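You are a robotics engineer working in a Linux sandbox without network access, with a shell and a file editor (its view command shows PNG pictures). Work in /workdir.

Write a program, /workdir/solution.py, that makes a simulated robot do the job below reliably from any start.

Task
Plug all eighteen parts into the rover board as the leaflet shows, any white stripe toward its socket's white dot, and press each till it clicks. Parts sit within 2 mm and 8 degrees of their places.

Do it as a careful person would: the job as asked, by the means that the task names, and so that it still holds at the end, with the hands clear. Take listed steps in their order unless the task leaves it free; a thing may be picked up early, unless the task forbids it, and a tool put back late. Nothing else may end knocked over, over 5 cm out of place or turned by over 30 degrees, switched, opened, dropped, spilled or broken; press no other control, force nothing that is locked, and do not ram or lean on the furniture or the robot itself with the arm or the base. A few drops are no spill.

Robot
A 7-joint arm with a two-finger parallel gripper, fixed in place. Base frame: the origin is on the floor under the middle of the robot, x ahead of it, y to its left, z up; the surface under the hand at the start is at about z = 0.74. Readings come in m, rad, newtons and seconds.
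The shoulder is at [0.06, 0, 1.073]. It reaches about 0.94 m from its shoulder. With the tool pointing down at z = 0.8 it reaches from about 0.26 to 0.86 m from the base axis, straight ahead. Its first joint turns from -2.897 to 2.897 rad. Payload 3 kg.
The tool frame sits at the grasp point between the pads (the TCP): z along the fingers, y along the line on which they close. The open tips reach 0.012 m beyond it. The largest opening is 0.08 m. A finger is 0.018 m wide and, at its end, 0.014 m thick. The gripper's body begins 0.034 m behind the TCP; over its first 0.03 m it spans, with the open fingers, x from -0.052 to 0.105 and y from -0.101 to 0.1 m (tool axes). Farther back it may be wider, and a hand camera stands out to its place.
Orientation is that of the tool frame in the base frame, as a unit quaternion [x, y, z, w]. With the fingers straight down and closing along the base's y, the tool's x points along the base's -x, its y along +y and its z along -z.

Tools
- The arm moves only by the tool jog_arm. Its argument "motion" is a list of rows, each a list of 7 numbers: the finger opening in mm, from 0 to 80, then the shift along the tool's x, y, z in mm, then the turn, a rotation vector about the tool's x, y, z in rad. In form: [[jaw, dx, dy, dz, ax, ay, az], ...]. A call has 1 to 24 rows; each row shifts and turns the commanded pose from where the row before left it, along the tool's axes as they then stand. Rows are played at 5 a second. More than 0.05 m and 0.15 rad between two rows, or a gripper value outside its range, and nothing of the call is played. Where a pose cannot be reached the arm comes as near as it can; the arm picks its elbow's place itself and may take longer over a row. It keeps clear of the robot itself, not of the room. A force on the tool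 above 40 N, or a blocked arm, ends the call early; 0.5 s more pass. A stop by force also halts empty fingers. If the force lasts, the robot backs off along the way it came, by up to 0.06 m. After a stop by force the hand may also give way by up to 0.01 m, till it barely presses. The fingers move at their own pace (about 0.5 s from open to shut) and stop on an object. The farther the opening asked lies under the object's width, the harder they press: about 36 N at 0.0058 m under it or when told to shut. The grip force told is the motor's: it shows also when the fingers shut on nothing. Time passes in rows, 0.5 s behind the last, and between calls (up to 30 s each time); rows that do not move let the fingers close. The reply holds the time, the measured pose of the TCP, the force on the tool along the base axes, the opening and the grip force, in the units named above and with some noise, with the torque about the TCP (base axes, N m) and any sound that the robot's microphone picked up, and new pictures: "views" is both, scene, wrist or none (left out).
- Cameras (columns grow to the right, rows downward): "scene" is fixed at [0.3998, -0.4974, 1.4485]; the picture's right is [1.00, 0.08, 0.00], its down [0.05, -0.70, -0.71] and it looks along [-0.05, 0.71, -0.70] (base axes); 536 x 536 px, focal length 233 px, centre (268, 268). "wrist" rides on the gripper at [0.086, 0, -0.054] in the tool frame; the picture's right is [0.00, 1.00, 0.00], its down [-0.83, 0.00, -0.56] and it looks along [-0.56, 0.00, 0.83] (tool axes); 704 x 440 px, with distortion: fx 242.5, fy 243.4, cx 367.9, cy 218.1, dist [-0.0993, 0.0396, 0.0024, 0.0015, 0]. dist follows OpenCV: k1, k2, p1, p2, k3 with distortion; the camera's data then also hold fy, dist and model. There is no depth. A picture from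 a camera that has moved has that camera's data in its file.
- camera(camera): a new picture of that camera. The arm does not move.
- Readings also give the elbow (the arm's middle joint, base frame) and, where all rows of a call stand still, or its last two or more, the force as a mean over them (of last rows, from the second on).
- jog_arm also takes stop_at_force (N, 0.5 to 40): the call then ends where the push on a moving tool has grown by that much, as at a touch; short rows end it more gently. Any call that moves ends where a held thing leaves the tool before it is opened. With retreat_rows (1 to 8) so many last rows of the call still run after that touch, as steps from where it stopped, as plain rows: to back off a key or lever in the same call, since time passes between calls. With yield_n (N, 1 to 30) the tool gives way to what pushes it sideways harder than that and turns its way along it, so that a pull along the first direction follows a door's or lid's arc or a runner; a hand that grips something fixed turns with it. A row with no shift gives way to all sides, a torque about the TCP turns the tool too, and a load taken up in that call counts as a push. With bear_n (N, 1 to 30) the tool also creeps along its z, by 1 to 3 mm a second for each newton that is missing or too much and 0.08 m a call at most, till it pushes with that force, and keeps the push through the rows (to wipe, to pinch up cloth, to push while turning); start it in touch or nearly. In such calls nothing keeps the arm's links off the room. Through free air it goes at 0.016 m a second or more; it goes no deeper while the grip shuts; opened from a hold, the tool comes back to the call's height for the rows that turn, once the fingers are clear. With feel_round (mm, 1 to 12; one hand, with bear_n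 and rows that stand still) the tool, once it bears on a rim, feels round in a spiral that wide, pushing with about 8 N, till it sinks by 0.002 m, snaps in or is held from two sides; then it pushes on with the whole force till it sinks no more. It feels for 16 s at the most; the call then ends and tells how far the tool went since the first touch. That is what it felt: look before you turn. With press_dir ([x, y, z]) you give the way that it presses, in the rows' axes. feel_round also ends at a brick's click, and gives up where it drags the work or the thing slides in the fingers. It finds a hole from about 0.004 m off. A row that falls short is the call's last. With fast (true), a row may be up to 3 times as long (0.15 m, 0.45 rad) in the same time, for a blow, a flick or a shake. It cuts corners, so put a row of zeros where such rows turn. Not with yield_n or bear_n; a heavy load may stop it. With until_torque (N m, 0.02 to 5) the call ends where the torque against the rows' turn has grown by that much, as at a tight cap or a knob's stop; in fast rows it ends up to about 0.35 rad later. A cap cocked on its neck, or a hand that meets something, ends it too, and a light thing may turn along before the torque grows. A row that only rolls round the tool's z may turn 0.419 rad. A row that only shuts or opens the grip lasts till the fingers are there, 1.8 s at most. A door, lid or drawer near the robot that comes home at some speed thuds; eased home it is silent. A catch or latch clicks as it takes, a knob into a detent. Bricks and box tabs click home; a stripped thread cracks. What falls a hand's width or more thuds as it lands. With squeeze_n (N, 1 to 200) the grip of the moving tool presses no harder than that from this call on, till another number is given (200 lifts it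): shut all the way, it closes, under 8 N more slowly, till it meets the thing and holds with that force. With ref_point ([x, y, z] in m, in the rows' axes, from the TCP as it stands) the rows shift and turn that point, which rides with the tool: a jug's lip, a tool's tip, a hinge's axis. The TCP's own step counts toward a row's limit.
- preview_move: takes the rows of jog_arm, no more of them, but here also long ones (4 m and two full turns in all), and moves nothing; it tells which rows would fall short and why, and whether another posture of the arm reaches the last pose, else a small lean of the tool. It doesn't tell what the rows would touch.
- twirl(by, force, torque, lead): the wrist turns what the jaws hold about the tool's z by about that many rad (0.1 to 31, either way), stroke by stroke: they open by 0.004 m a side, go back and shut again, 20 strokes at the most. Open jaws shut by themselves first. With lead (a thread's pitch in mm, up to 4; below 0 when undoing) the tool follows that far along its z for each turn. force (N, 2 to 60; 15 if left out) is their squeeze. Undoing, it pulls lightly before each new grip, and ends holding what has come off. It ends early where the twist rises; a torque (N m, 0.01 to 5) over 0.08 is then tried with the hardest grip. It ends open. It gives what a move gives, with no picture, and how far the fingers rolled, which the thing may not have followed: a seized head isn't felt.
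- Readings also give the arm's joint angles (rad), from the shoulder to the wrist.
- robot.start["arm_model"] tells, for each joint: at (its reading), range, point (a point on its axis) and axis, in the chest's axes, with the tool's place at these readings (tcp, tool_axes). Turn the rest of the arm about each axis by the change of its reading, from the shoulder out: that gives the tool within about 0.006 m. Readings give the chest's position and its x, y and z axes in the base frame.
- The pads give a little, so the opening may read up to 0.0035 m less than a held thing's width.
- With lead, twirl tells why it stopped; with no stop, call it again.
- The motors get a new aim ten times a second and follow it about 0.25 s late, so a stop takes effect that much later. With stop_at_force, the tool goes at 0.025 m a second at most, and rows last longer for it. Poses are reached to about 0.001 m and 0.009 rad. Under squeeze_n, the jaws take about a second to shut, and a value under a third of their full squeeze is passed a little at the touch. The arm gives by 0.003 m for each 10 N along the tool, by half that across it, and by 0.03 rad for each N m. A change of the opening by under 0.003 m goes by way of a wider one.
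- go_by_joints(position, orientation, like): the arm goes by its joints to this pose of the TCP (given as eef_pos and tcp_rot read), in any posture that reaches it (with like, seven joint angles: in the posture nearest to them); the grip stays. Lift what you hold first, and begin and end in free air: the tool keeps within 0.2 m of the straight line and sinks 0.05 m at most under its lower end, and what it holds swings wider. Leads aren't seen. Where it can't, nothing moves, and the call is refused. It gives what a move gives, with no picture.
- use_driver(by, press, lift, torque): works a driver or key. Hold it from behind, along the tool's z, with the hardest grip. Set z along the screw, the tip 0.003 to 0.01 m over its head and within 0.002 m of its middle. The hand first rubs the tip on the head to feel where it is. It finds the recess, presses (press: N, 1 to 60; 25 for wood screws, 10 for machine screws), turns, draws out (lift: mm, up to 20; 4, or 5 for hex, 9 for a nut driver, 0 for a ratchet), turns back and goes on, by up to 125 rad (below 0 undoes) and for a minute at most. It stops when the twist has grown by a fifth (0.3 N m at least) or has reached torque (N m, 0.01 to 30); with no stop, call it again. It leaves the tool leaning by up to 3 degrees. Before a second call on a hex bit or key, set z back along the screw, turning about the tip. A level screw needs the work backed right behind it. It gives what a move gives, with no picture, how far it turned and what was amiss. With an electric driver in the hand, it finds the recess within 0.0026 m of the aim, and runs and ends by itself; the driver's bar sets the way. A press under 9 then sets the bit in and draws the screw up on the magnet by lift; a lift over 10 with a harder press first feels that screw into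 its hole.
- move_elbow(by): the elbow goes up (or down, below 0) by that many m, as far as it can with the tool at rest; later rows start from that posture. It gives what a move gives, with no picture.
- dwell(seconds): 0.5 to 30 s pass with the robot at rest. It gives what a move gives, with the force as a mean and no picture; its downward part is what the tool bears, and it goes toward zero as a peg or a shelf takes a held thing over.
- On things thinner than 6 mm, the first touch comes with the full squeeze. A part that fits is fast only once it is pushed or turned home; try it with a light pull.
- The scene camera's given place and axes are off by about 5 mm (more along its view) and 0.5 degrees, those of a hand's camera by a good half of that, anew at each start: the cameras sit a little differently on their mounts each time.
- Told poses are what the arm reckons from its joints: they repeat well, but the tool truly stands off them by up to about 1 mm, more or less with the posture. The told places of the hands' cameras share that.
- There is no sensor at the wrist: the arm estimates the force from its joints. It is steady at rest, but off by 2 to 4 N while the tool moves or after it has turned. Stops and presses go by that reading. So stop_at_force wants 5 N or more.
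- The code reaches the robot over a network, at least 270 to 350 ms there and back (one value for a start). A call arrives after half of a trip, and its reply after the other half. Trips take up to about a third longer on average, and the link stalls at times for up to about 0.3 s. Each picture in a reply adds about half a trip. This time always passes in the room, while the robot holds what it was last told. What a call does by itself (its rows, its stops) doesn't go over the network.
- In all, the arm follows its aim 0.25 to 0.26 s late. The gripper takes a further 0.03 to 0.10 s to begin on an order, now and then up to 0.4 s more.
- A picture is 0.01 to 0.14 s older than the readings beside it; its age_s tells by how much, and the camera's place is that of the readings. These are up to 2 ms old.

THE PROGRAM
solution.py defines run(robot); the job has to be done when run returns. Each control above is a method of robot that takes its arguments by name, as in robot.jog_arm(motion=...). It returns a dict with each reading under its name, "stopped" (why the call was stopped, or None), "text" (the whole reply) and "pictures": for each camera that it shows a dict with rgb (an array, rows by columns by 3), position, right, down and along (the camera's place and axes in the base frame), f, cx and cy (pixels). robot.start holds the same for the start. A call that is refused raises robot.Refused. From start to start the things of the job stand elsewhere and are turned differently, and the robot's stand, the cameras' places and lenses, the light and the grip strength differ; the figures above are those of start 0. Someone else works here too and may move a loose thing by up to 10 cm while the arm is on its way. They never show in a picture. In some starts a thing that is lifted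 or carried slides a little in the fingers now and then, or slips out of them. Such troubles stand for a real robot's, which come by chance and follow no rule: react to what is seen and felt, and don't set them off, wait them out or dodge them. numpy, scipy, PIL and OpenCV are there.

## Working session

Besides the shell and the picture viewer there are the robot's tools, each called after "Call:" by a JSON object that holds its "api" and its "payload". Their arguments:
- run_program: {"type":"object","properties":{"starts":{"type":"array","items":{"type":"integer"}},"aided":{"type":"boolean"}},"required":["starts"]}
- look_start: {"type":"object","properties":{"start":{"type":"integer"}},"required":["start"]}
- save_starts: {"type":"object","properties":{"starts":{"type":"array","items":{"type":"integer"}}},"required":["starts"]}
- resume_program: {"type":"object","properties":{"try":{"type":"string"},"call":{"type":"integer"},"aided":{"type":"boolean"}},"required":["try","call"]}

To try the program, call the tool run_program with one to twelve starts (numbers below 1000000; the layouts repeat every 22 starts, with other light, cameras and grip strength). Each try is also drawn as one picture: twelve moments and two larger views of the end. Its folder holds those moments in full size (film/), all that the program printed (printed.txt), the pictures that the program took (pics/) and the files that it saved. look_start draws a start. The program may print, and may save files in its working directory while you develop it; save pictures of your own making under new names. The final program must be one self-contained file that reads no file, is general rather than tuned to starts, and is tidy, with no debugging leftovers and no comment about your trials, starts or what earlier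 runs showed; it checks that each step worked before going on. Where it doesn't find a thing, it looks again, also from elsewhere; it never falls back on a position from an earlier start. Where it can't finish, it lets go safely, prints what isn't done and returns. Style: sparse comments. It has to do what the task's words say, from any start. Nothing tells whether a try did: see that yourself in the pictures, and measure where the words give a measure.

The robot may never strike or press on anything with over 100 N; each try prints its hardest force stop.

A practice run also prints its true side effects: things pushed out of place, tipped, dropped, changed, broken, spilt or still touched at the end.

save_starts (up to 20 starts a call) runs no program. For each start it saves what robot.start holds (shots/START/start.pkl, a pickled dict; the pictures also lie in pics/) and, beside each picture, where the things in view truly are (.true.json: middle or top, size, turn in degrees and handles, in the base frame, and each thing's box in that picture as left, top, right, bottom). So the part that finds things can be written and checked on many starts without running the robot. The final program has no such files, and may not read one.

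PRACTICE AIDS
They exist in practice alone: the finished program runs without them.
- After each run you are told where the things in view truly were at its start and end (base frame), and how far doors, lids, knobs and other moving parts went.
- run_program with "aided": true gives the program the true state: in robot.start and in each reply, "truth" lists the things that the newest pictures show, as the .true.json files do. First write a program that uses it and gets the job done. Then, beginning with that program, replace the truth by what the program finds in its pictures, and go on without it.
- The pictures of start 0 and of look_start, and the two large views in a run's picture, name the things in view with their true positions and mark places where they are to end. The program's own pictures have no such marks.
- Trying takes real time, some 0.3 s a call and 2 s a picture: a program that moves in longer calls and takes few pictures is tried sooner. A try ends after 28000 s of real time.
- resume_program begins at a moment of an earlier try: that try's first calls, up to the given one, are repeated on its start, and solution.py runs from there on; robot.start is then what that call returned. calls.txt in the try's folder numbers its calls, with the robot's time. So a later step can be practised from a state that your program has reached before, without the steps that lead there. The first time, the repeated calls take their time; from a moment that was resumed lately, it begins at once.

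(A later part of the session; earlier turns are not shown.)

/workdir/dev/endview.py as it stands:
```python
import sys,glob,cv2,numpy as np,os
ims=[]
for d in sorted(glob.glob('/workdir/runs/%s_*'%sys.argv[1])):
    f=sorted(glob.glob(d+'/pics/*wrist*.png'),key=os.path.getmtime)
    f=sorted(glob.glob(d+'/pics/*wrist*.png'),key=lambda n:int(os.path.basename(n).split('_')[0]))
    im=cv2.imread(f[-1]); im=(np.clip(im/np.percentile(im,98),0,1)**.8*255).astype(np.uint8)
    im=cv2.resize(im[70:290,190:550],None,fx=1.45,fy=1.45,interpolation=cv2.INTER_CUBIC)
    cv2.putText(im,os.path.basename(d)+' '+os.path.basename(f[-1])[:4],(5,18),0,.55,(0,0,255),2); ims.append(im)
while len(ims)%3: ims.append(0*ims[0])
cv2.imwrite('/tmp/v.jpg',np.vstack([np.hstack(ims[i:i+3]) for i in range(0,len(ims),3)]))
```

Call:
{"api": "run_program", "payload": {"starts": [220,221,222,223,224,225,226,227,228,229,230,231]}}

```text
start 220: the program ran to its end; ended at 2145 s after 943 calls; force stops 0; side effects: none; picture: runs/031_start220/film.png
truly, at the start (base frame, m): controller module middle [0.492, 0.401, 0.754], turned 1.0 degrees; gyro module middle [0.253, 0.823, 0.748], turned 128.0 degrees; radio module middle [0.643, 0.351, 0.752], turned 15.0 degrees; regulator module middle [0.495, 0.221, 0.751], turned -6.0 degrees; buzzer module middle [0.404, 0.44, 0.755], turned 5.0 degrees; motor driver module middle [0.181, 0.601, 0.748], turned -50.0 degrees; motor driver module middle [0.29, 0.76, 0.75], turned 41.0 degrees; motor driver module middle [0.263, 0.626, 0.758], turned -99.0 degrees; motor driver module middle [0.361, 0.465, 0.758], turned -134.0 degrees; relay middle [0.221, 0.524, 0.751], turned 13.0 degrees; relay middle [0.361, 0.31, 0.751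], turned -68.0 degrees; terminal plug middle [0.47, 0.457, 0.75], turned 167.0 degrees; terminal plug middle [0.598, 0.25, 0.75], turned -134.0 degrees; terminal plug middle [0.131, 0.713, 0.75], turned 96.0 degrees; terminal plug middle [0.437, 0.349, 0.757], turned 24.0 degrees; brown fuse middle [0.416, 0.766, 0.75], turned -4.0 degrees
truly, at the end (base frame, m): controller module middle [0.413, 0.646, 0.772], turned -58.0 degrees; gyro module middle [0.444, 0.596, 0.772], turned -58.0 degrees; radio module middle [0.47, 0.555, 0.776], turned -58.0 degrees; regulator module middle [0.496, 0.514, 0.774], turned -58.0 degrees; buzzer module middle [0.517, 0.481, 0.773], turned 122.0 degrees; motor driver module middle [0.515, 0.578, 0.775], turned -58.0 degrees; motor driver module middle [0.492, 0.614, 0.775], turned -58.0 degrees; motor driver module middle [0.47, 0.65, 0.774], turned -58.0 degrees; motor driver module middle [0.447, 0.685, 0.774], turned -58.0 degrees; relay middle [0.538, 0.541, 0.775], turned -58.0 degrees; relay middle [0.559, 0.507, 0.775], turned -58.0 degrees; terminal plug middle [0.49, 0.712, 0.773], turned -58.0 degrees; terminal plug middle [0.535, 0.641, 0.773], turned -58.0 degrees; terminal plug middle [0.558, 0.606, 0.773], turned -58.0 degrees; terminal plug middle [0.513, 0.677, 0.774], turned -58.0 degrees; brown fuse middle [0.589, 0.574, 0.773], turned -58.0 degrees
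MOTOR 2: stopped in row 24: the held thing left the tool; the commanded pose is now the measured one
all eighteen parts are plugged in

start 221: the program ran to its end; ended at 1891 s after 833 calls; force stops 0; side effects: none; picture: runs/031_start221/film.png
truly, at the start (base frame, m): controller module middle [0.258, 0.673, 0.749], turned 74.0 degrees; gyro module middle [0.453, 0.295, 0.755], turned -18.0 degrees; radio module middle [0.565, 0.225, 0.752], turned 133.0 degrees; regulator module middle [0.429, 0.232, 0.758], turned 142.0 degrees; buzzer module middle [0.368, 0.622, 0.749], turned -63.0 degrees; motor driver module middle [0.34, 0.57, 0.749], turned -47.0 degrees; motor driver module middle [0.634, 0.17, 0.751], turned 108.0 degrees; motor driver module middle [0.343, 0.671, 0.751], turned 159.0 degrees; motor driver module middle [0.374, 0.206, 0.758], turned -119.0 degrees; relay middle [0.542, 0.285, 0.75], turned 157.0 degrees; relay middle [0.485, 0.103, 0.751], turned 137.0 degrees; terminal plug middle [0.309, 0.259, 0.75], turned -176.0 degrees; terminal plug middle [0.423, 0.182, 0.753], turned -149.0 degrees; terminal plug middle [0.422, 0.34, 0.757], turned 109.0 degrees; brown fuse middle [0.298, 0.404, 0.757], turned 19.0 degrees; red fuse middle [0.367, 0.334, 0.757], turned 25.0 degrees
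truly, at the end (base frame, m): controller module middle [0.413, 0.505, 0.772], turned -58.0 degrees; gyro module middle [0.444, 0.455, 0.772], turned -58.0 degrees; radio module middle [0.47, 0.414, 0.776], turned -58.0 degrees; regulator module middle [0.496, 0.373, 0.775], turned -58.0 degrees; buzzer module middle [0.517, 0.339, 0.773], turned -58.0 degrees; motor driver module middle [0.515, 0.436, 0.775], turned -58.0 degrees; motor driver module middle [0.492, 0.472, 0.775], turned -58.0 degrees; motor driver module middle [0.447, 0.543, 0.775], turned -58.0 degrees; motor driver module middle [0.47, 0.508, 0.776], turned -58.0 degrees; relay middle [0.56, 0.365, 0.775], turned -58.0 degrees; relay middle [0.539, 0.399, 0.775], turned -58.0 degrees; terminal plug middle [0.513, 0.535, 0.773], turned -58.0 degrees; terminal plug middle [0.558, 0.464, 0.773], turned -58.0 degrees; terminal plug middle [0.535, 0.499, 0.773], turned -58.0 degrees; terminal plug middle [0.49, 0.57, 0.773], turned -57.0 degrees; brown fuse middle [0.59, 0.432, 0.773], turned 123.0 degrees
DRIVE 1: it slipped out
all eighteen parts are plugged in

start 222: the program ran to its end; ended at 1951 s after 864 calls; force stops 0; side effects: none; picture: runs/031_start222/film.png
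truly, at the start (base frame, m): controller module middle [0.651, 0.278, 0.749], turned -53.0 degrees; gyro module middle [0.333, 0.293, 0.75], turned 20.0 degrees; radio module middle [0.564, 0.337, 0.752], turned -77.0 degrees; regulator module middle [0.465, 0.375, 0.751], turned -173.0 degrees; buzzer module middle [0.213, 0.436, 0.749], turned 36.0 degrees; motor driver module middle [0.195, 0.796, 0.751], turned 176.0 degrees; motor driver module middle [0.551, 0.268, 0.751], turned 22.0 degrees; motor driver module middle [0.384, 0.364, 0.758], turned 164.0 degrees; motor driver module middle [0.414, 0.163, 0.751], turned 24.0 degrees; relay middle [0.161, 0.528, 0.751], turned -99.0 degrees; relay middle [0.348, 0.727, 0.751], turned -15.0 degrees; terminal plug middle [0.271, 0.766, 0.75], turned -103.0 degrees; terminal plug middle [0.202, 0.646, 0.757], turned 25.0 degrees; terminal plug middle [0.195, 0.475, 0.75], turned 160.0 degrees; brown fuse middle [0.262, 0.561, 0.757], turned -49.0 degrees; red fuse middle [0.419, 0.318, 0.757], turned 136.0 degrees
truly, at the end (base frame, m): controller module middle [0.377, 0.61, 0.773], turned -58.0 degrees; gyro module middle [0.409, 0.561, 0.772], turned -58.0 degrees; radio module middle [0.435, 0.52, 0.776], turned -58.0 degrees; regulator module middle [0.461, 0.479, 0.774], turned -58.0 degrees; buzzer module middle [0.482, 0.445, 0.773], turned 122.0 degrees; motor driver module middle [0.434, 0.613, 0.775], turned -58.0 degrees; motor driver module middle [0.457, 0.578, 0.775], turned -58.0 degrees; motor driver module middle [0.412, 0.649, 0.775], turned -58.0 degrees; motor driver module middle [0.479, 0.543, 0.775], turned -58.0 degrees; relay middle [0.524, 0.472, 0.775], turned -58.0 degrees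; relay middle [0.503, 0.505, 0.775], turned -58.0 degrees; terminal plug middle [0.478, 0.641, 0.773], turned -58.0 degrees; terminal plug middle [0.5, 0.606, 0.773], turned -58.0 degrees; terminal plug middle [0.523, 0.57, 0.773], turned -58.0 degrees; terminal plug middle [0.455, 0.676, 0.773], turned -58.0 degrees; brown fuse middle [0.554, 0.538, 0.773], turned 122.0 degrees
10 A: it slipped out
DRIVE 1: stopped in row 24: the held thing left the tool; the commanded pose is now the measured one
all eighteen parts are plugged in

start 223: the program ran to its end; ended at 2083 s after 903 calls; force stops 0; side effects: none; picture: runs/031_start223/film.png
truly, at the start (base frame, m): controller module middle [0.283, 0.456, 0.756], turned 168.0 degrees; gyro module middle [0.48, 0.313, 0.747], turned 152.0 degrees; radio module middle [0.588, 0.227, 0.752], turned 173.0 degrees; regulator module middle [0.311, 0.241, 0.751], turned -96.0 degrees; buzzer module middle [0.18, 0.458, 0.749], turned 75.0 degrees; motor driver module middle [0.286, 0.627, 0.748], turned -52.0 degrees; motor driver module middle [0.42, 0.375, 0.748], turned -66.0 degrees; motor driver module middle [0.389, 0.72, 0.751], turned -104.0 degrees; motor driver module middle [0.336, 0.302, 0.761], turned 114.0 degrees; relay middle [0.14, 0.525, 0.748], turned -53.0 degrees; relay middle [0.219, 0.411, 0.748], turned -92.0 degrees; terminal plug middle [0.354, 0.478, 0.753], turned 73.0 degrees; terminal plug middle [0.581, 0.342, 0.75], turned -131.0 degrees; terminal plug middle [0.263, 0.318, 0.75], turned -50.0 degrees; terminal plug middle [0.628, 0.252, 0.75], turned 34.0 degrees; brown fuse middle [0.353, 0.15, 0.743], turned -7.0 degrees
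truly, at the end (base frame, m): controller module middle [0.378, 0.54, 0.772], turned -58.0 degrees; gyro module middle [0.409, 0.49, 0.772], turned -58.0 degrees; radio module middle [0.435, 0.449, 0.775], turned -58.0 degrees; regulator module middle [0.46, 0.408, 0.774], turned -58.0 degrees; buzzer module middle [0.482, 0.375, 0.773], turned 122.0 degrees; motor driver module middle [0.457, 0.507, 0.775], turned -58.0 degrees; motor driver module middle [0.479, 0.472, 0.775], turned -58.0 degrees; motor driver module middle [0.412, 0.578, 0.775], turned -58.0 degrees; motor driver module middle [0.434, 0.543, 0.775], turned -58.0 degrees; relay middle [0.524, 0.401, 0.775], turned -58.0 degrees; relay middle [0.503, 0.435, 0.775], turned -58.0 degrees; terminal plug middle [0.478, 0.57, 0.774], turned -58.0 degrees; terminal plug middle [0.455, 0.606, 0.773], turned -58.0 degrees; terminal plug middle [0.5, 0.535, 0.774], turned -58.0 degrees; terminal plug middle [0.522, 0.499, 0.773], turned -58.0 degrees; brown fuse middle [0.554, 0.468, 0.773], turned 123.0 degrees
all eighteen parts are plugged in

start 224: the program ran to its end; ended at 2305 s after 977 calls; force stops 0; side effects: none; picture: runs/031_start224/film.png
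truly, at the start (base frame, m): controller module middle [0.348, 0.515, 0.757], turned -122.0 degrees; gyro module middle [0.455, 0.189, 0.748], turned 155.0 degrees; radio module middle [0.614, 0.328, 0.752], turned -48.0 degrees; regulator module middle [0.525, 0.323, 0.751], turned -34.0 degrees; buzzer module middle [0.101, 0.633, 0.749], turned -17.0 degrees; motor driver module middle [0.302, 0.663, 0.748], turned -53.0 degrees; motor driver module middle [0.409, 0.322, 0.758], turned 141.0 degrees; motor driver module middle [0.339, 0.57, 0.75], turned 19.0 degrees; motor driver module middle [0.328, 0.403, 0.758], turned -144.0 degrees; relay middle [0.45, 0.359, 0.755], turned 111.0 degrees; relay middle [0.12, 0.691, 0.751], turned -85.0 degrees; terminal plug middle [0.163, 0.633, 0.746], turned 45.0 degrees; terminal plug middle [0.593, 0.182, 0.75], turned 140.0 degrees; terminal plug middle [0.351, 0.681, 0.75], turned 100.0 degrees; terminal plug middle [0.35, 0.252, 0.75], turned -114.0 degrees; brown fuse middle [0.345, 0.351, 0.757], turned 143.0 degrees
truly, at the end (base frame, m): controller module middle [0.413, 0.575, 0.773], turned -58.0 degrees; gyro module middle [0.444, 0.526, 0.772], turned -58.0 degrees; radio module middle [0.47, 0.484, 0.776], turned -58.0 degrees; regulator module middle [0.496, 0.444, 0.774], turned -58.0 degrees; buzzer module middle [0.517, 0.41, 0.773], turned -58.0 degrees; motor driver module middle [0.514, 0.508, 0.775], turned -58.0 degrees; motor driver module middle [0.448, 0.614, 0.775], turned -58.0 degrees; motor driver module middle [0.492, 0.543, 0.774], turned -58.0 degrees; motor driver module middle [0.47, 0.579, 0.775], turned -58.0 degrees; relay middle [0.56, 0.436, 0.775], turned -58.0 degrees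; relay middle [0.538, 0.47, 0.775], turned -58.0 degrees; terminal plug middle [0.558, 0.535, 0.773], turned -58.0 degrees; terminal plug middle [0.49, 0.641, 0.773], turned -58.0 degrees; terminal plug middle [0.513, 0.606, 0.773], turned -58.0 degrees; terminal plug middle [0.535, 0.57, 0.773], turned -58.0 degrees; brown fuse middle [0.59, 0.503, 0.773], turned -58.0 degrees
all eighteen parts are plugged in

start 225: the program ran to its end; ended at 1984 s after 872 calls; force stops 0; side effects: none; picture: runs/031_start225/film.png
truly, at the start (base frame, m): controller module middle [0.301, 0.466, 0.755], turned 39.0 degrees; gyro module middle [0.468, 0.163, 0.748], turned 165.0 degrees; radio module middle [0.371, 0.631, 0.753], turned 30.0 degrees; regulator module middle [0.467, 0.363, 0.758], turned -64.0 degrees; buzzer module middle [0.64, 0.393, 0.749], turned -53.0 degrees; motor driver module middle [0.361, 0.484, 0.758], turned -100.0 degrees; motor driver module middle [0.467, 0.464, 0.75], turned 40.0 degrees; motor driver module middle [0.61, 0.226, 0.751], turned -82.0 degrees; relay middle [0.24, 0.525, 0.751], turned 175.0 degrees; relay middle [0.679, 0.348, 0.751], turned 42.0 degrees; terminal plug middle [0.386, 0.669, 0.746], turned -141.0 degrees; terminal plug middle [0.55, 0.192, 0.75], turned -30.0 degrees; brown fuse middle [0.25, 0.565, 0.757], turned -116.0 degrees; red fuse middle [0.396, 0.33, 0.757], turned -67.0 degrees; blue fuse middle [0.421, 0.464, 0.757], turned -3.0 degrees; scrap tray middle [0.607, 0.11, 0.751], turned -58.0 degrees
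truly, at the end (base frame, m): controller module middle [0.448, 0.611, 0.772], turned -58.0 degrees; gyro module middle [0.479, 0.561, 0.772], turned -58.0 degrees; radio module middle [0.506, 0.52, 0.775], turned -58.0 degrees; regulator module middle [0.531, 0.479, 0.775], turned -58.0 degrees; buzzer module middle [0.553, 0.445, 0.773], turned -58.0 degrees; motor driver module middle [0.505, 0.614, 0.775], turned -58.0 degrees; motor driver module middle [0.482, 0.65, 0.774], turned -58.0 degrees; motor driver module middle [0.55, 0.543, 0.775], turned -58.0 degrees; motor driver module middle [0.527, 0.578, 0.775], turned -58.0 degrees; relay middle [0.595, 0.472, 0.775], turned -58.0 degrees; relay middle [0.573, 0.506, 0.775], turned -58.0 degrees; terminal plug middle [0.593, 0.57, 0.773], turned -58.0 degrees; terminal plug middle [0.571, 0.605, 0.773], turned -57.0 degrees; terminal plug middle [0.548, 0.641, 0.773], turned -58.0 degrees; terminal plug middle [0.526, 0.677, 0.773], turned -58.0 degrees; brown fuse middle [0.625, 0.538, 0.773], turned -58.0 degrees
all eighteen parts are plugged in

start 226: the program ran to its end; ended at 1886 s after 817 calls; force stops 0; side effects: none; picture: runs/031_start226/film.png
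truly, at the start (base frame, m): controller module middle [0.204, 0.715, 0.756], turned 103.0 degrees; gyro module middle [0.206, 0.6, 0.755], turned -134.0 degrees; radio module middle [0.175, 0.492, 0.752], turned -121.0 degrees; regulator module middle [0.398, 0.263, 0.749], turned 178.0 degrees; buzzer module middle [0.257, 0.76, 0.749], turned -134.0 degrees; motor driver module middle [0.302, 0.6, 0.748], turned 114.0 degrees; motor driver module middle [0.086, 0.74, 0.751], turned 141.0 degrees; motor driver module middle [0.419, 0.424, 0.751], turned -56.0 degrees; motor driver module middle [0.569, 0.417, 0.751], turned -164.0 degrees; relay middle [0.239, 0.417, 0.751], turned 155.0 degrees; relay middle [0.184, 0.795, 0.751], turned 82.0 degrees; terminal plug middle [0.315, 0.817, 0.75], turned -16.0 degrees; terminal plug middle [0.328, 0.271, 0.75], turned -17.0 degrees; terminal plug middle [0.158, 0.572, 0.757], turned -36.0 degrees; terminal plug middle [0.207, 0.547, 0.753], turned -134.0 degrees; red fuse middle [0.474, 0.302, 0.749], turned 136.0 degrees
truly, at the end (base frame, m): controller module middle [0.342, 0.646, 0.772], turned -58.0 degrees; gyro module middle [0.373, 0.597, 0.773], turned -57.0 degrees; radio module middle [0.399, 0.555, 0.777], turned -57.0 degrees; regulator module middle [0.425, 0.514, 0.774], turned -58.0 degrees; buzzer module middle [0.447, 0.48, 0.773], turned 122.0 degrees; motor driver module middle [0.444, 0.578, 0.775], turned -58.0 degrees; motor driver module middle [0.399, 0.649, 0.775], turned -58.0 degrees; motor driver module middle [0.376, 0.685, 0.774], turned -58.0 degrees; motor driver module middle [0.421, 0.614, 0.775], turned -58.0 degrees; relay middle [0.468, 0.541, 0.775], turned -58.0 degrees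; relay middle [0.489, 0.507, 0.775], turned -58.0 degrees; terminal plug middle [0.442, 0.677, 0.773], turned -58.0 degrees; terminal plug middle [0.419, 0.712, 0.773], turned -58.0 degrees; terminal plug middle [0.465, 0.641, 0.773], turned -58.0 degrees; terminal plug middle [0.487, 0.605, 0.773], turned -58.0 degrees; brown fuse middle [0.519, 0.574, 0.773], turned 122.0 degrees
DRIVE 4: stopped in row 14: the held thing left the tool; the commanded pose is now the measured one
all eighteen parts are plugged in

start 227: the program ran to its end; ended at 2059 s after 938 calls; force stops 0; side effects: none; picture: runs/031_start227/film.png
truly, at the start (base frame, m): controller module middle [0.504, 0.218, 0.749], turned 51.0 degrees; gyro module middle [0.238, 0.726, 0.748], turned -28.0 degrees; radio module middle [0.498, 0.438, 0.752], turned 18.0 degrees; regulator module middle [0.635, 0.234, 0.751], turned 157.0 degrees; buzzer module middle [0.333, 0.554, 0.755], turned -62.0 degrees; motor driver module middle [0.183, 0.657, 0.748], turned -119.0 degrees; motor driver module middle [0.418, 0.557, 0.748], turned -62.0 degrees; motor driver module middle [0.532, 0.323, 0.758], turned -138.0 degrees; motor driver module middle [0.373, 0.375, 0.758], turned 138.0 degrees; relay middle [0.525, 0.389, 0.748], turned 166.0 degrees; relay middle [0.357, 0.649, 0.751], turned 56.0 degrees; terminal plug middle [0.194, 0.697, 0.75], turned 48.0 degrees; terminal plug middle [0.418, 0.385, 0.757], turned 26.0 degrees; terminal plug middle [0.359, 0.723, 0.75], turned -47.0 degrees; terminal plug middle [0.465, 0.159, 0.75], turned -30.0 degrees; brown fuse middle [0.301, 0.498, 0.75], turned 80.0 degrees
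truly, at the end (base frame, m): controller module middle [0.448, 0.61, 0.772], turned -58.0 degrees; gyro module middle [0.48, 0.561, 0.772], turned -58.0 degrees; radio module middle [0.505, 0.52, 0.776], turned -58.0 degrees; regulator module middle [0.531, 0.479, 0.775], turned -58.0 degrees; buzzer module middle [0.553, 0.445, 0.773], turned 123.0 degrees; motor driver module middle [0.55, 0.543, 0.774], turned -58.0 degrees; motor driver module middle [0.527, 0.578, 0.774], turned -58.0 degrees; motor driver module middle [0.483, 0.649, 0.775], turned -58.0 degrees; motor driver module middle [0.505, 0.614, 0.775], turned -57.0 degrees; relay middle [0.595, 0.472, 0.775], turned -58.0 degrees; relay middle [0.574, 0.505, 0.775], turned -58.0 degrees; terminal plug middle [0.571, 0.605, 0.773], turned -58.0 degrees; terminal plug middle [0.526, 0.677, 0.773], turned -58.0 degrees; terminal plug middle [0.548, 0.641, 0.774], turned -58.0 degrees; terminal plug middle [0.593, 0.57, 0.773], turned -57.0 degrees; brown fuse middle [0.625, 0.538, 0.773], turned -58.0 degrees
all eighteen parts are plugged in

start 228: the program ran to its end; ended at 1765 s after 775 calls; force stops 0; side effects: none; picture: runs/031_start228/film.png
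truly, at the start (base frame, m): controller module middle [0.253, 0.52, 0.757], turned -113.0 degrees; gyro module middle [0.192, 0.633, 0.755], turned -63.0 degrees; radio module middle [0.358, 0.213, 0.752], turned -18.0 degrees; regulator module middle [0.535, 0.386, 0.751], turned 147.0 degrees; buzzer module middle [0.108, 0.716, 0.749], turned 57.0 degrees; motor driver module middle [0.294, 0.753, 0.751], turned -125.0 degrees; motor driver module middle [0.356, 0.32, 0.758], turned -163.0 degrees; motor driver module middle [0.078, 0.756, 0.751], turned -59.0 degrees; motor driver module middle [0.49, 0.375, 0.751], turned -165.0 degrees; relay middle [0.24, 0.395, 0.751], turned -88.0 degrees; relay middle [0.565, 0.434, 0.751], turned 119.0 degrees; terminal plug middle [0.297, 0.416, 0.757], turned 137.0 degrees; terminal plug middle [0.107, 0.599, 0.75], turned 75.0 degrees; terminal plug middle [0.158, 0.838, 0.75], turned -178.0 degrees; terminal plug middle [0.183, 0.479, 0.75], turned -169.0 degrees; brown fuse middle [0.166, 0.524, 0.75], turned 168.0 degrees
truly, at the end (base frame, m): controller module middle [0.342, 0.646, 0.773], turned -58.0 degrees; gyro module middle [0.373, 0.596, 0.772], turned -58.0 degrees; radio module middle [0.4, 0.555, 0.776], turned -58.0 degrees; regulator module middle [0.425, 0.515, 0.774], turned -58.0 degrees; buzzer module middle [0.446, 0.481, 0.772], turned -58.0 degrees; motor driver module middle [0.399, 0.65, 0.775], turned -58.0 degrees; motor driver module middle [0.377, 0.684, 0.775], turned -58.0 degrees; motor driver module middle [0.422, 0.613, 0.775], turned -58.0 degrees; motor driver module middle [0.444, 0.578, 0.774], turned -58.0 degrees; relay middle [0.489, 0.507, 0.775], turned -58.0 degrees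; relay middle [0.467, 0.541, 0.775], turned -58.0 degrees; terminal plug middle [0.42, 0.712, 0.773], turned -58.0 degrees; terminal plug middle [0.487, 0.606, 0.773], turned -58.0 degrees; terminal plug middle [0.442, 0.677, 0.773], turned -58.0 degrees; terminal plug middle [0.464, 0.641, 0.773], turned -58.0 degrees; brown fuse middle [0.519, 0.574, 0.773], turned 122.0 degrees
DRIVE 1: it slipped out
DRIVE 2: stopped in row 9: the held thing left the tool; the commanded pose is now the measured one
all eighteen parts are plugged in

start 229: the program ran to its end; ended at 1617 s after 743 calls; force stops 0; side effects: none; picture: runs/031_start229/film.png
truly, at the start (base frame, m): controller module middle [0.677, -0.241, 0.749], turned -75.0 degrees; gyro module middle [0.556, 0.071, 0.755], turned 131.0 degrees; radio module middle [0.543, -0.196, 0.759], turned 171.0 degrees; regulator module middle [0.44, -0.098, 0.751], turned -173.0 degrees; buzzer module middle [0.588, 0.341, 0.749], turned 103.0 degrees; motor driver module middle [0.58, 0.208, 0.758], turned 80.0 degrees; motor driver module middle [0.423, -0.176, 0.748], turned -7.0 degrees; motor driver module middle [0.621, -0.203, 0.751], turned -35.0 degrees; motor driver module middle [0.532, -0.033, 0.758], turned -74.0 degrees; relay middle [0.471, 0.104, 0.75], turned -64.0 degrees; relay middle [0.698, 0.275, 0.751], turned 155.0 degrees; terminal plug middle [0.775, 0.159, 0.75], turned -13.0 degrees; terminal plug middle [0.663, 0.153, 0.75], turned 33.0 degrees; terminal plug middle [0.707, 0.181, 0.75], turned -125.0 degrees; terminal plug middle [0.494, -0.291, 0.75], turned -23.0 degrees; brown fuse middle [0.612, -0.265, 0.75], turned -147.0 degrees
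truly, at the end (base frame, m): controller module middle [0.698, 0.065, 0.772], turned -103.0 degrees; gyro module middle [0.686, 0.008, 0.772], turned -103.0 degrees; radio module middle [0.675, -0.039, 0.776], turned -102.0 degrees; regulator module middle [0.664, -0.086, 0.774], turned -103.0 degrees; buzzer module middle [0.655, -0.126, 0.772], turned 77.0 degrees; motor driver module middle [0.741, 0.028, 0.775], turned -103.0 degrees; motor driver module middle [0.723, -0.055, 0.775], turned -103.0 degrees; motor driver module middle [0.75, 0.068, 0.775], turned -103.0 degrees; motor driver module middle [0.732, -0.014, 0.775], turned -103.0 degrees; relay middle [0.704, -0.137, 0.775], turned -103.0 degrees; relay middle [0.713, -0.097, 0.775], turned -103.0 degrees; terminal plug middle [0.8, 0.057, 0.773], turned -103.0 degrees; terminal plug middle [0.782, -0.025, 0.773], turned -103.0 degrees; terminal plug middle [0.791, 0.016, 0.773], turned -103.0 degrees; terminal plug middle [0.773, -0.066, 0.773], turned -103.0 degrees; brown fuse middle [0.773, -0.111, 0.773], turned -103.0 degrees
all eighteen parts are plugged in

start 230: the program ran to its end; ended at 2145 s after 934 calls; force stops 0; side effects: none; picture: runs/031_start230/film.png
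truly, at the start (base frame, m): controller module middle [0.215, 0.395, 0.749], turned -62.0 degrees; gyro module middle [0.192, 0.786, 0.747], turned -53.0 degrees; radio module middle [0.167, 0.533, 0.759], turned 18.0 degrees; regulator module middle [0.17, 0.477, 0.751], turned -161.0 degrees; buzzer module middle [0.254, 0.678, 0.749], turned -134.0 degrees; motor driver module middle [0.227, 0.788, 0.751], turned 1.0 degrees; motor driver module middle [0.583, 0.39, 0.751], turned -2.0 degrees; motor driver module middle [0.315, 0.258, 0.751], turned -1.0 degrees; motor driver module middle [0.327, 0.303, 0.758], turned 121.0 degrees; relay middle [0.028, 0.748, 0.751], turned -136.0 degrees; relay middle [0.262, 0.477, 0.758], turned -104.0 degrees; terminal plug middle [0.283, 0.828, 0.75], turned 19.0 degrees; terminal plug middle [0.275, 0.524, 0.757], turned 164.0 degrees; terminal plug middle [0.066, 0.783, 0.75], turned -81.0 degrees; terminal plug middle [0.49, 0.486, 0.75], turned 44.0 degrees; brown fuse middle [0.122, 0.738, 0.757], turned 71.0 degrees
truly, at the end (base frame, m): controller module middle [0.307, 0.681, 0.773], turned -58.0 degrees; gyro module middle [0.338, 0.631, 0.771], turned -58.0 degrees; radio module middle [0.364, 0.59, 0.776], turned -58.0 degrees; regulator module middle [0.39, 0.55, 0.774], turned -58.0 degrees; buzzer module middle [0.411, 0.516, 0.773], turned -58.0 degrees; motor driver module middle [0.341, 0.72, 0.775], turned -58.0 degrees; motor driver module middle [0.364, 0.684, 0.775], turned -58.0 degrees; motor driver module middle [0.386, 0.649, 0.775], turned -58.0 degrees; motor driver module middle [0.409, 0.613, 0.775], turned -57.0 degrees; relay middle [0.453, 0.543, 0.775], turned -58.0 degrees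; relay middle [0.432, 0.576, 0.775], turned -57.0 degrees; terminal plug middle [0.407, 0.712, 0.773], turned -58.0 degrees; terminal plug middle [0.429, 0.676, 0.773], turned -58.0 degrees; terminal plug middle [0.451, 0.641, 0.773], turned -58.0 degrees; terminal plug middle [0.384, 0.748, 0.773], turned -58.0 degrees; brown fuse middle [0.483, 0.609, 0.773], turned 123.0 degrees
DRIVE 3: stopped in row 10: the held thing left the tool; the commanded pose is now the measured one
all eighteen parts are plugged in

start 231: the program ran to its end; ended at 2362 s after 1044 calls; force stops 0; side effects: none; picture: runs/031_start231/film.png
truly, at the start (base frame, m): controller module middle [0.486, 0.68, 0.749], turned -56.0 degrees; gyro module middle [0.509, 0.153, 0.748], turned -125.0 degrees; radio module middle [0.736, 0.281, 0.752], turned 135.0 degrees; regulator module middle [0.467, 0.216, 0.751], turned -86.0 degrees; buzzer module middle [0.445, 0.525, 0.756], turned -13.0 degrees; motor driver module middle [0.315, 0.449, 0.751], turned -150.0 degrees; motor driver module middle [0.566, 0.193, 0.758], turned -34.0 degrees; motor driver module middle [0.339, 0.613, 0.751], turned 51.0 degrees; motor driver module middle [0.544, 0.431, 0.753], turned 30.0 degrees; relay middle [0.405, 0.319, 0.751], turned -26.0 degrees; relay middle [0.363, 0.393, 0.751], turned -22.0 degrees; terminal plug middle [0.405, 0.704, 0.75], turned 168.0 degrees; terminal plug middle [0.679, 0.112, 0.75], turned -173.0 degrees; terminal plug middle [0.472, 0.593, 0.75], turned 16.0 degrees; terminal plug middle [0.564, 0.381, 0.75], turned -68.0 degrees; brown fuse middle [0.581, 0.253, 0.75], turned 25.0 degrees
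truly, at the end (base frame, m): controller module middle [0.554, 0.504, 0.773], turned -58.0 degrees; gyro module middle [0.585, 0.455, 0.772], turned -57.0 degrees; radio module middle [0.612, 0.413, 0.776], turned -57.0 degrees; regulator module middle [0.637, 0.373, 0.775], turned -58.0 degrees; buzzer module middle [0.659, 0.339, 0.773], turned 123.0 degrees; motor driver module middle [0.634, 0.472, 0.774], turned -58.0 degrees; motor driver module middle [0.589, 0.543, 0.775], turned -58.0 degrees; motor driver module middle [0.611, 0.508, 0.775], turned -58.0 degrees; motor driver module middle [0.656, 0.437, 0.775], turned -57.0 degrees; relay middle [0.68, 0.399, 0.775], turned -58.0 degrees; relay middle [0.701, 0.366, 0.775], turned -57.0 degrees; terminal plug middle [0.677, 0.499, 0.773], turned -58.0 degrees; terminal plug middle [0.699, 0.464, 0.773], turned -58.0 degrees; terminal plug middle [0.654, 0.535, 0.774], turned -58.0 degrees; terminal plug middle [0.632, 0.57, 0.773], turned -58.0 degrees; brown fuse middle [0.731, 0.432, 0.773], turned 123.0 degrees
7.5 A: it sits badly in the fingers
7.5 A: stopped in row 11: the held thing left the tool; the commanded pose is now the measured one
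7.5 A: the fingers did not close on it properly
all eighteen parts are plugged in
```

```bash
cd /workdir/dev && md5sum ../solution.py ../runs/031_start220/solution.py && sed -i "s|f=sorted(glob.glob(d+'/pics/\*wrist\*.png'))\$|f=sorted(glob.glob(d+'/pics/*wrist*.png'),key=lambda n:int(os.path.basename(n).split('_')[0]))|" endview.py && python3 endview.py 031 && for d in ../runs/031_*; do echo "$(basename $d): $(grep -c 'slipped out\|left the tool' $d/printed.txt) slips; $(tail -1 $d/printed.txt)"; done
```

```text
5fc95fa4543baa302a06de55b669c801  ../solution.py
5fc95fa4543baa302a06de55b669c801  ../runs/031_start220/solution.py
031_start220: 1 slips; all eighteen parts are plugged in
031_start221: 1 slips; all eighteen parts are plugged in
031_start222: 2 slips; all eighteen parts are plugged in
031_start223: 0 slips; all eighteen parts are plugged in
031_start224: 0 slips; all eighteen parts are plugged in
031_start225: 0 slips; all eighteen parts are plugged in
031_start226: 1 slips; all eighteen parts are plugged in
031_start227: 0 slips; all eighteen parts are plugged in
031_start228: 2 slips; all eighteen parts are plugged in
031_start229: 0 slips; all eighteen parts are plugged in
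031_start230: 1 slips; all eighteen parts are plugged in
031_start231: 1 slips; all eighteen parts are plugged in
```

View /tmp/v.jpg

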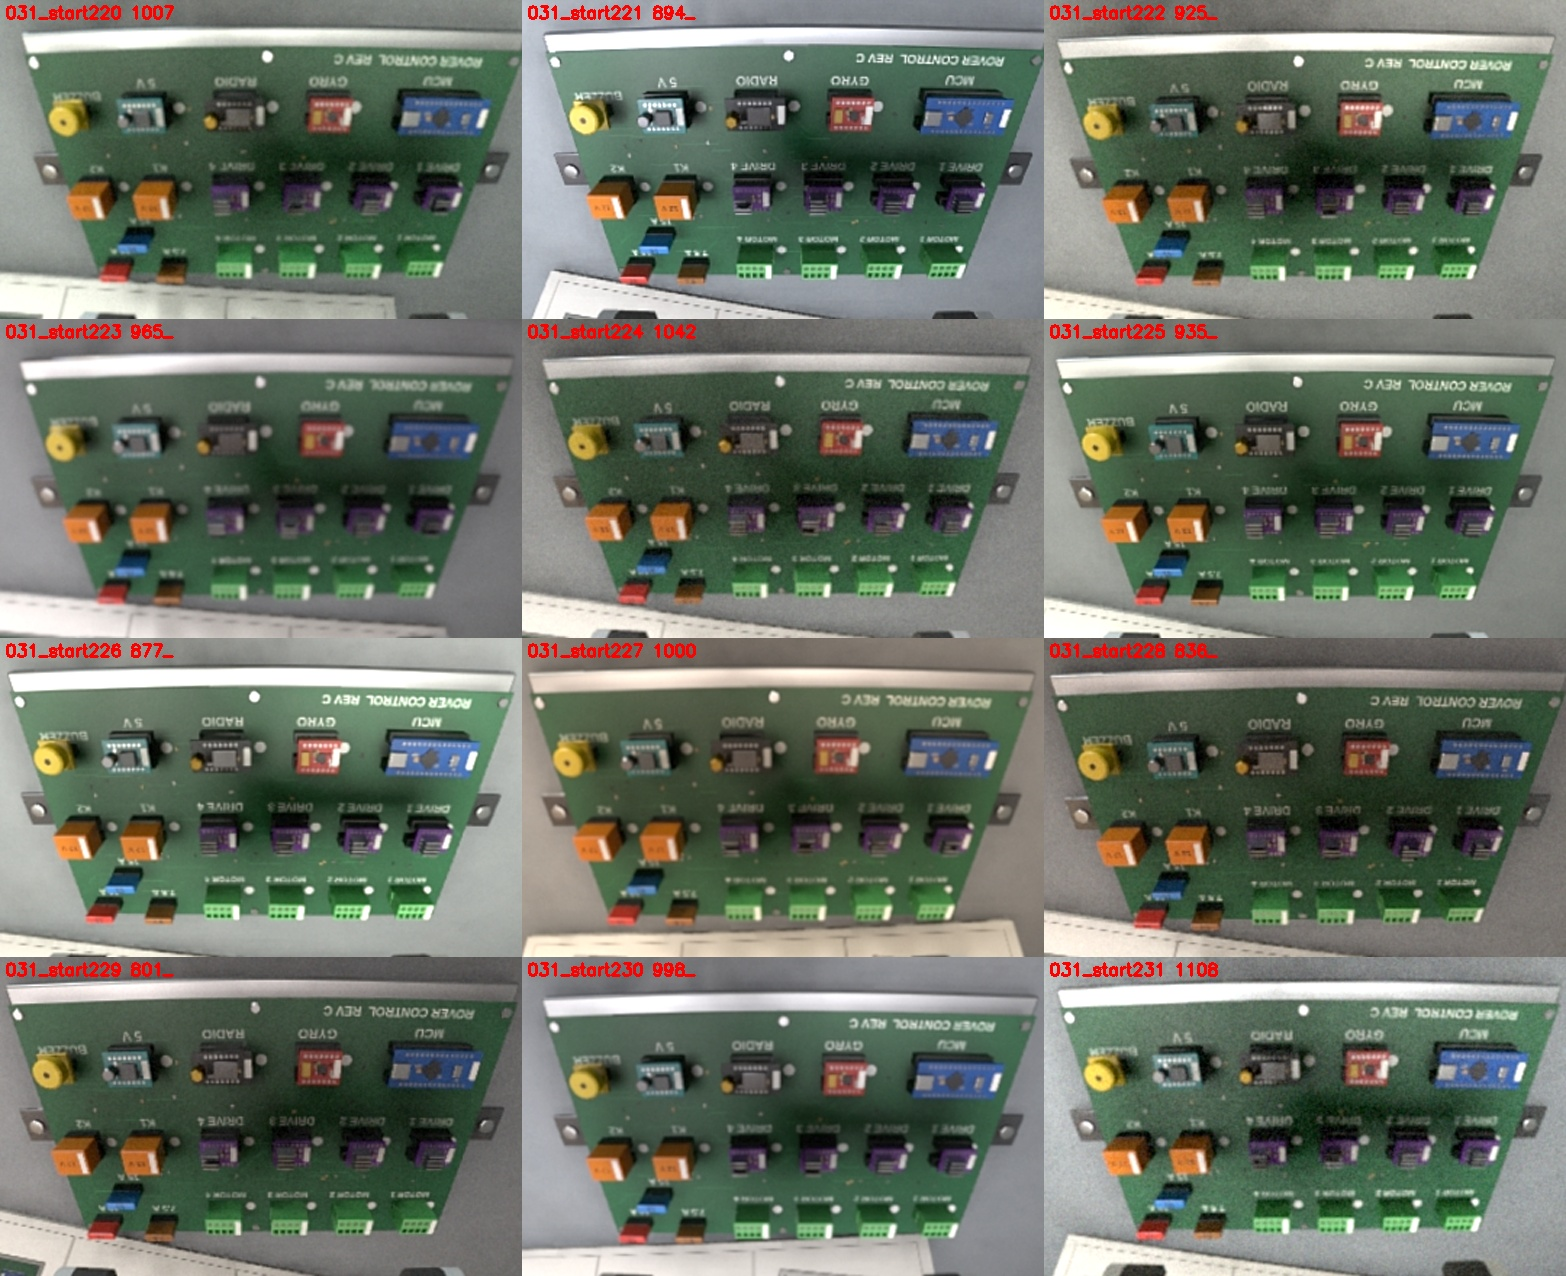

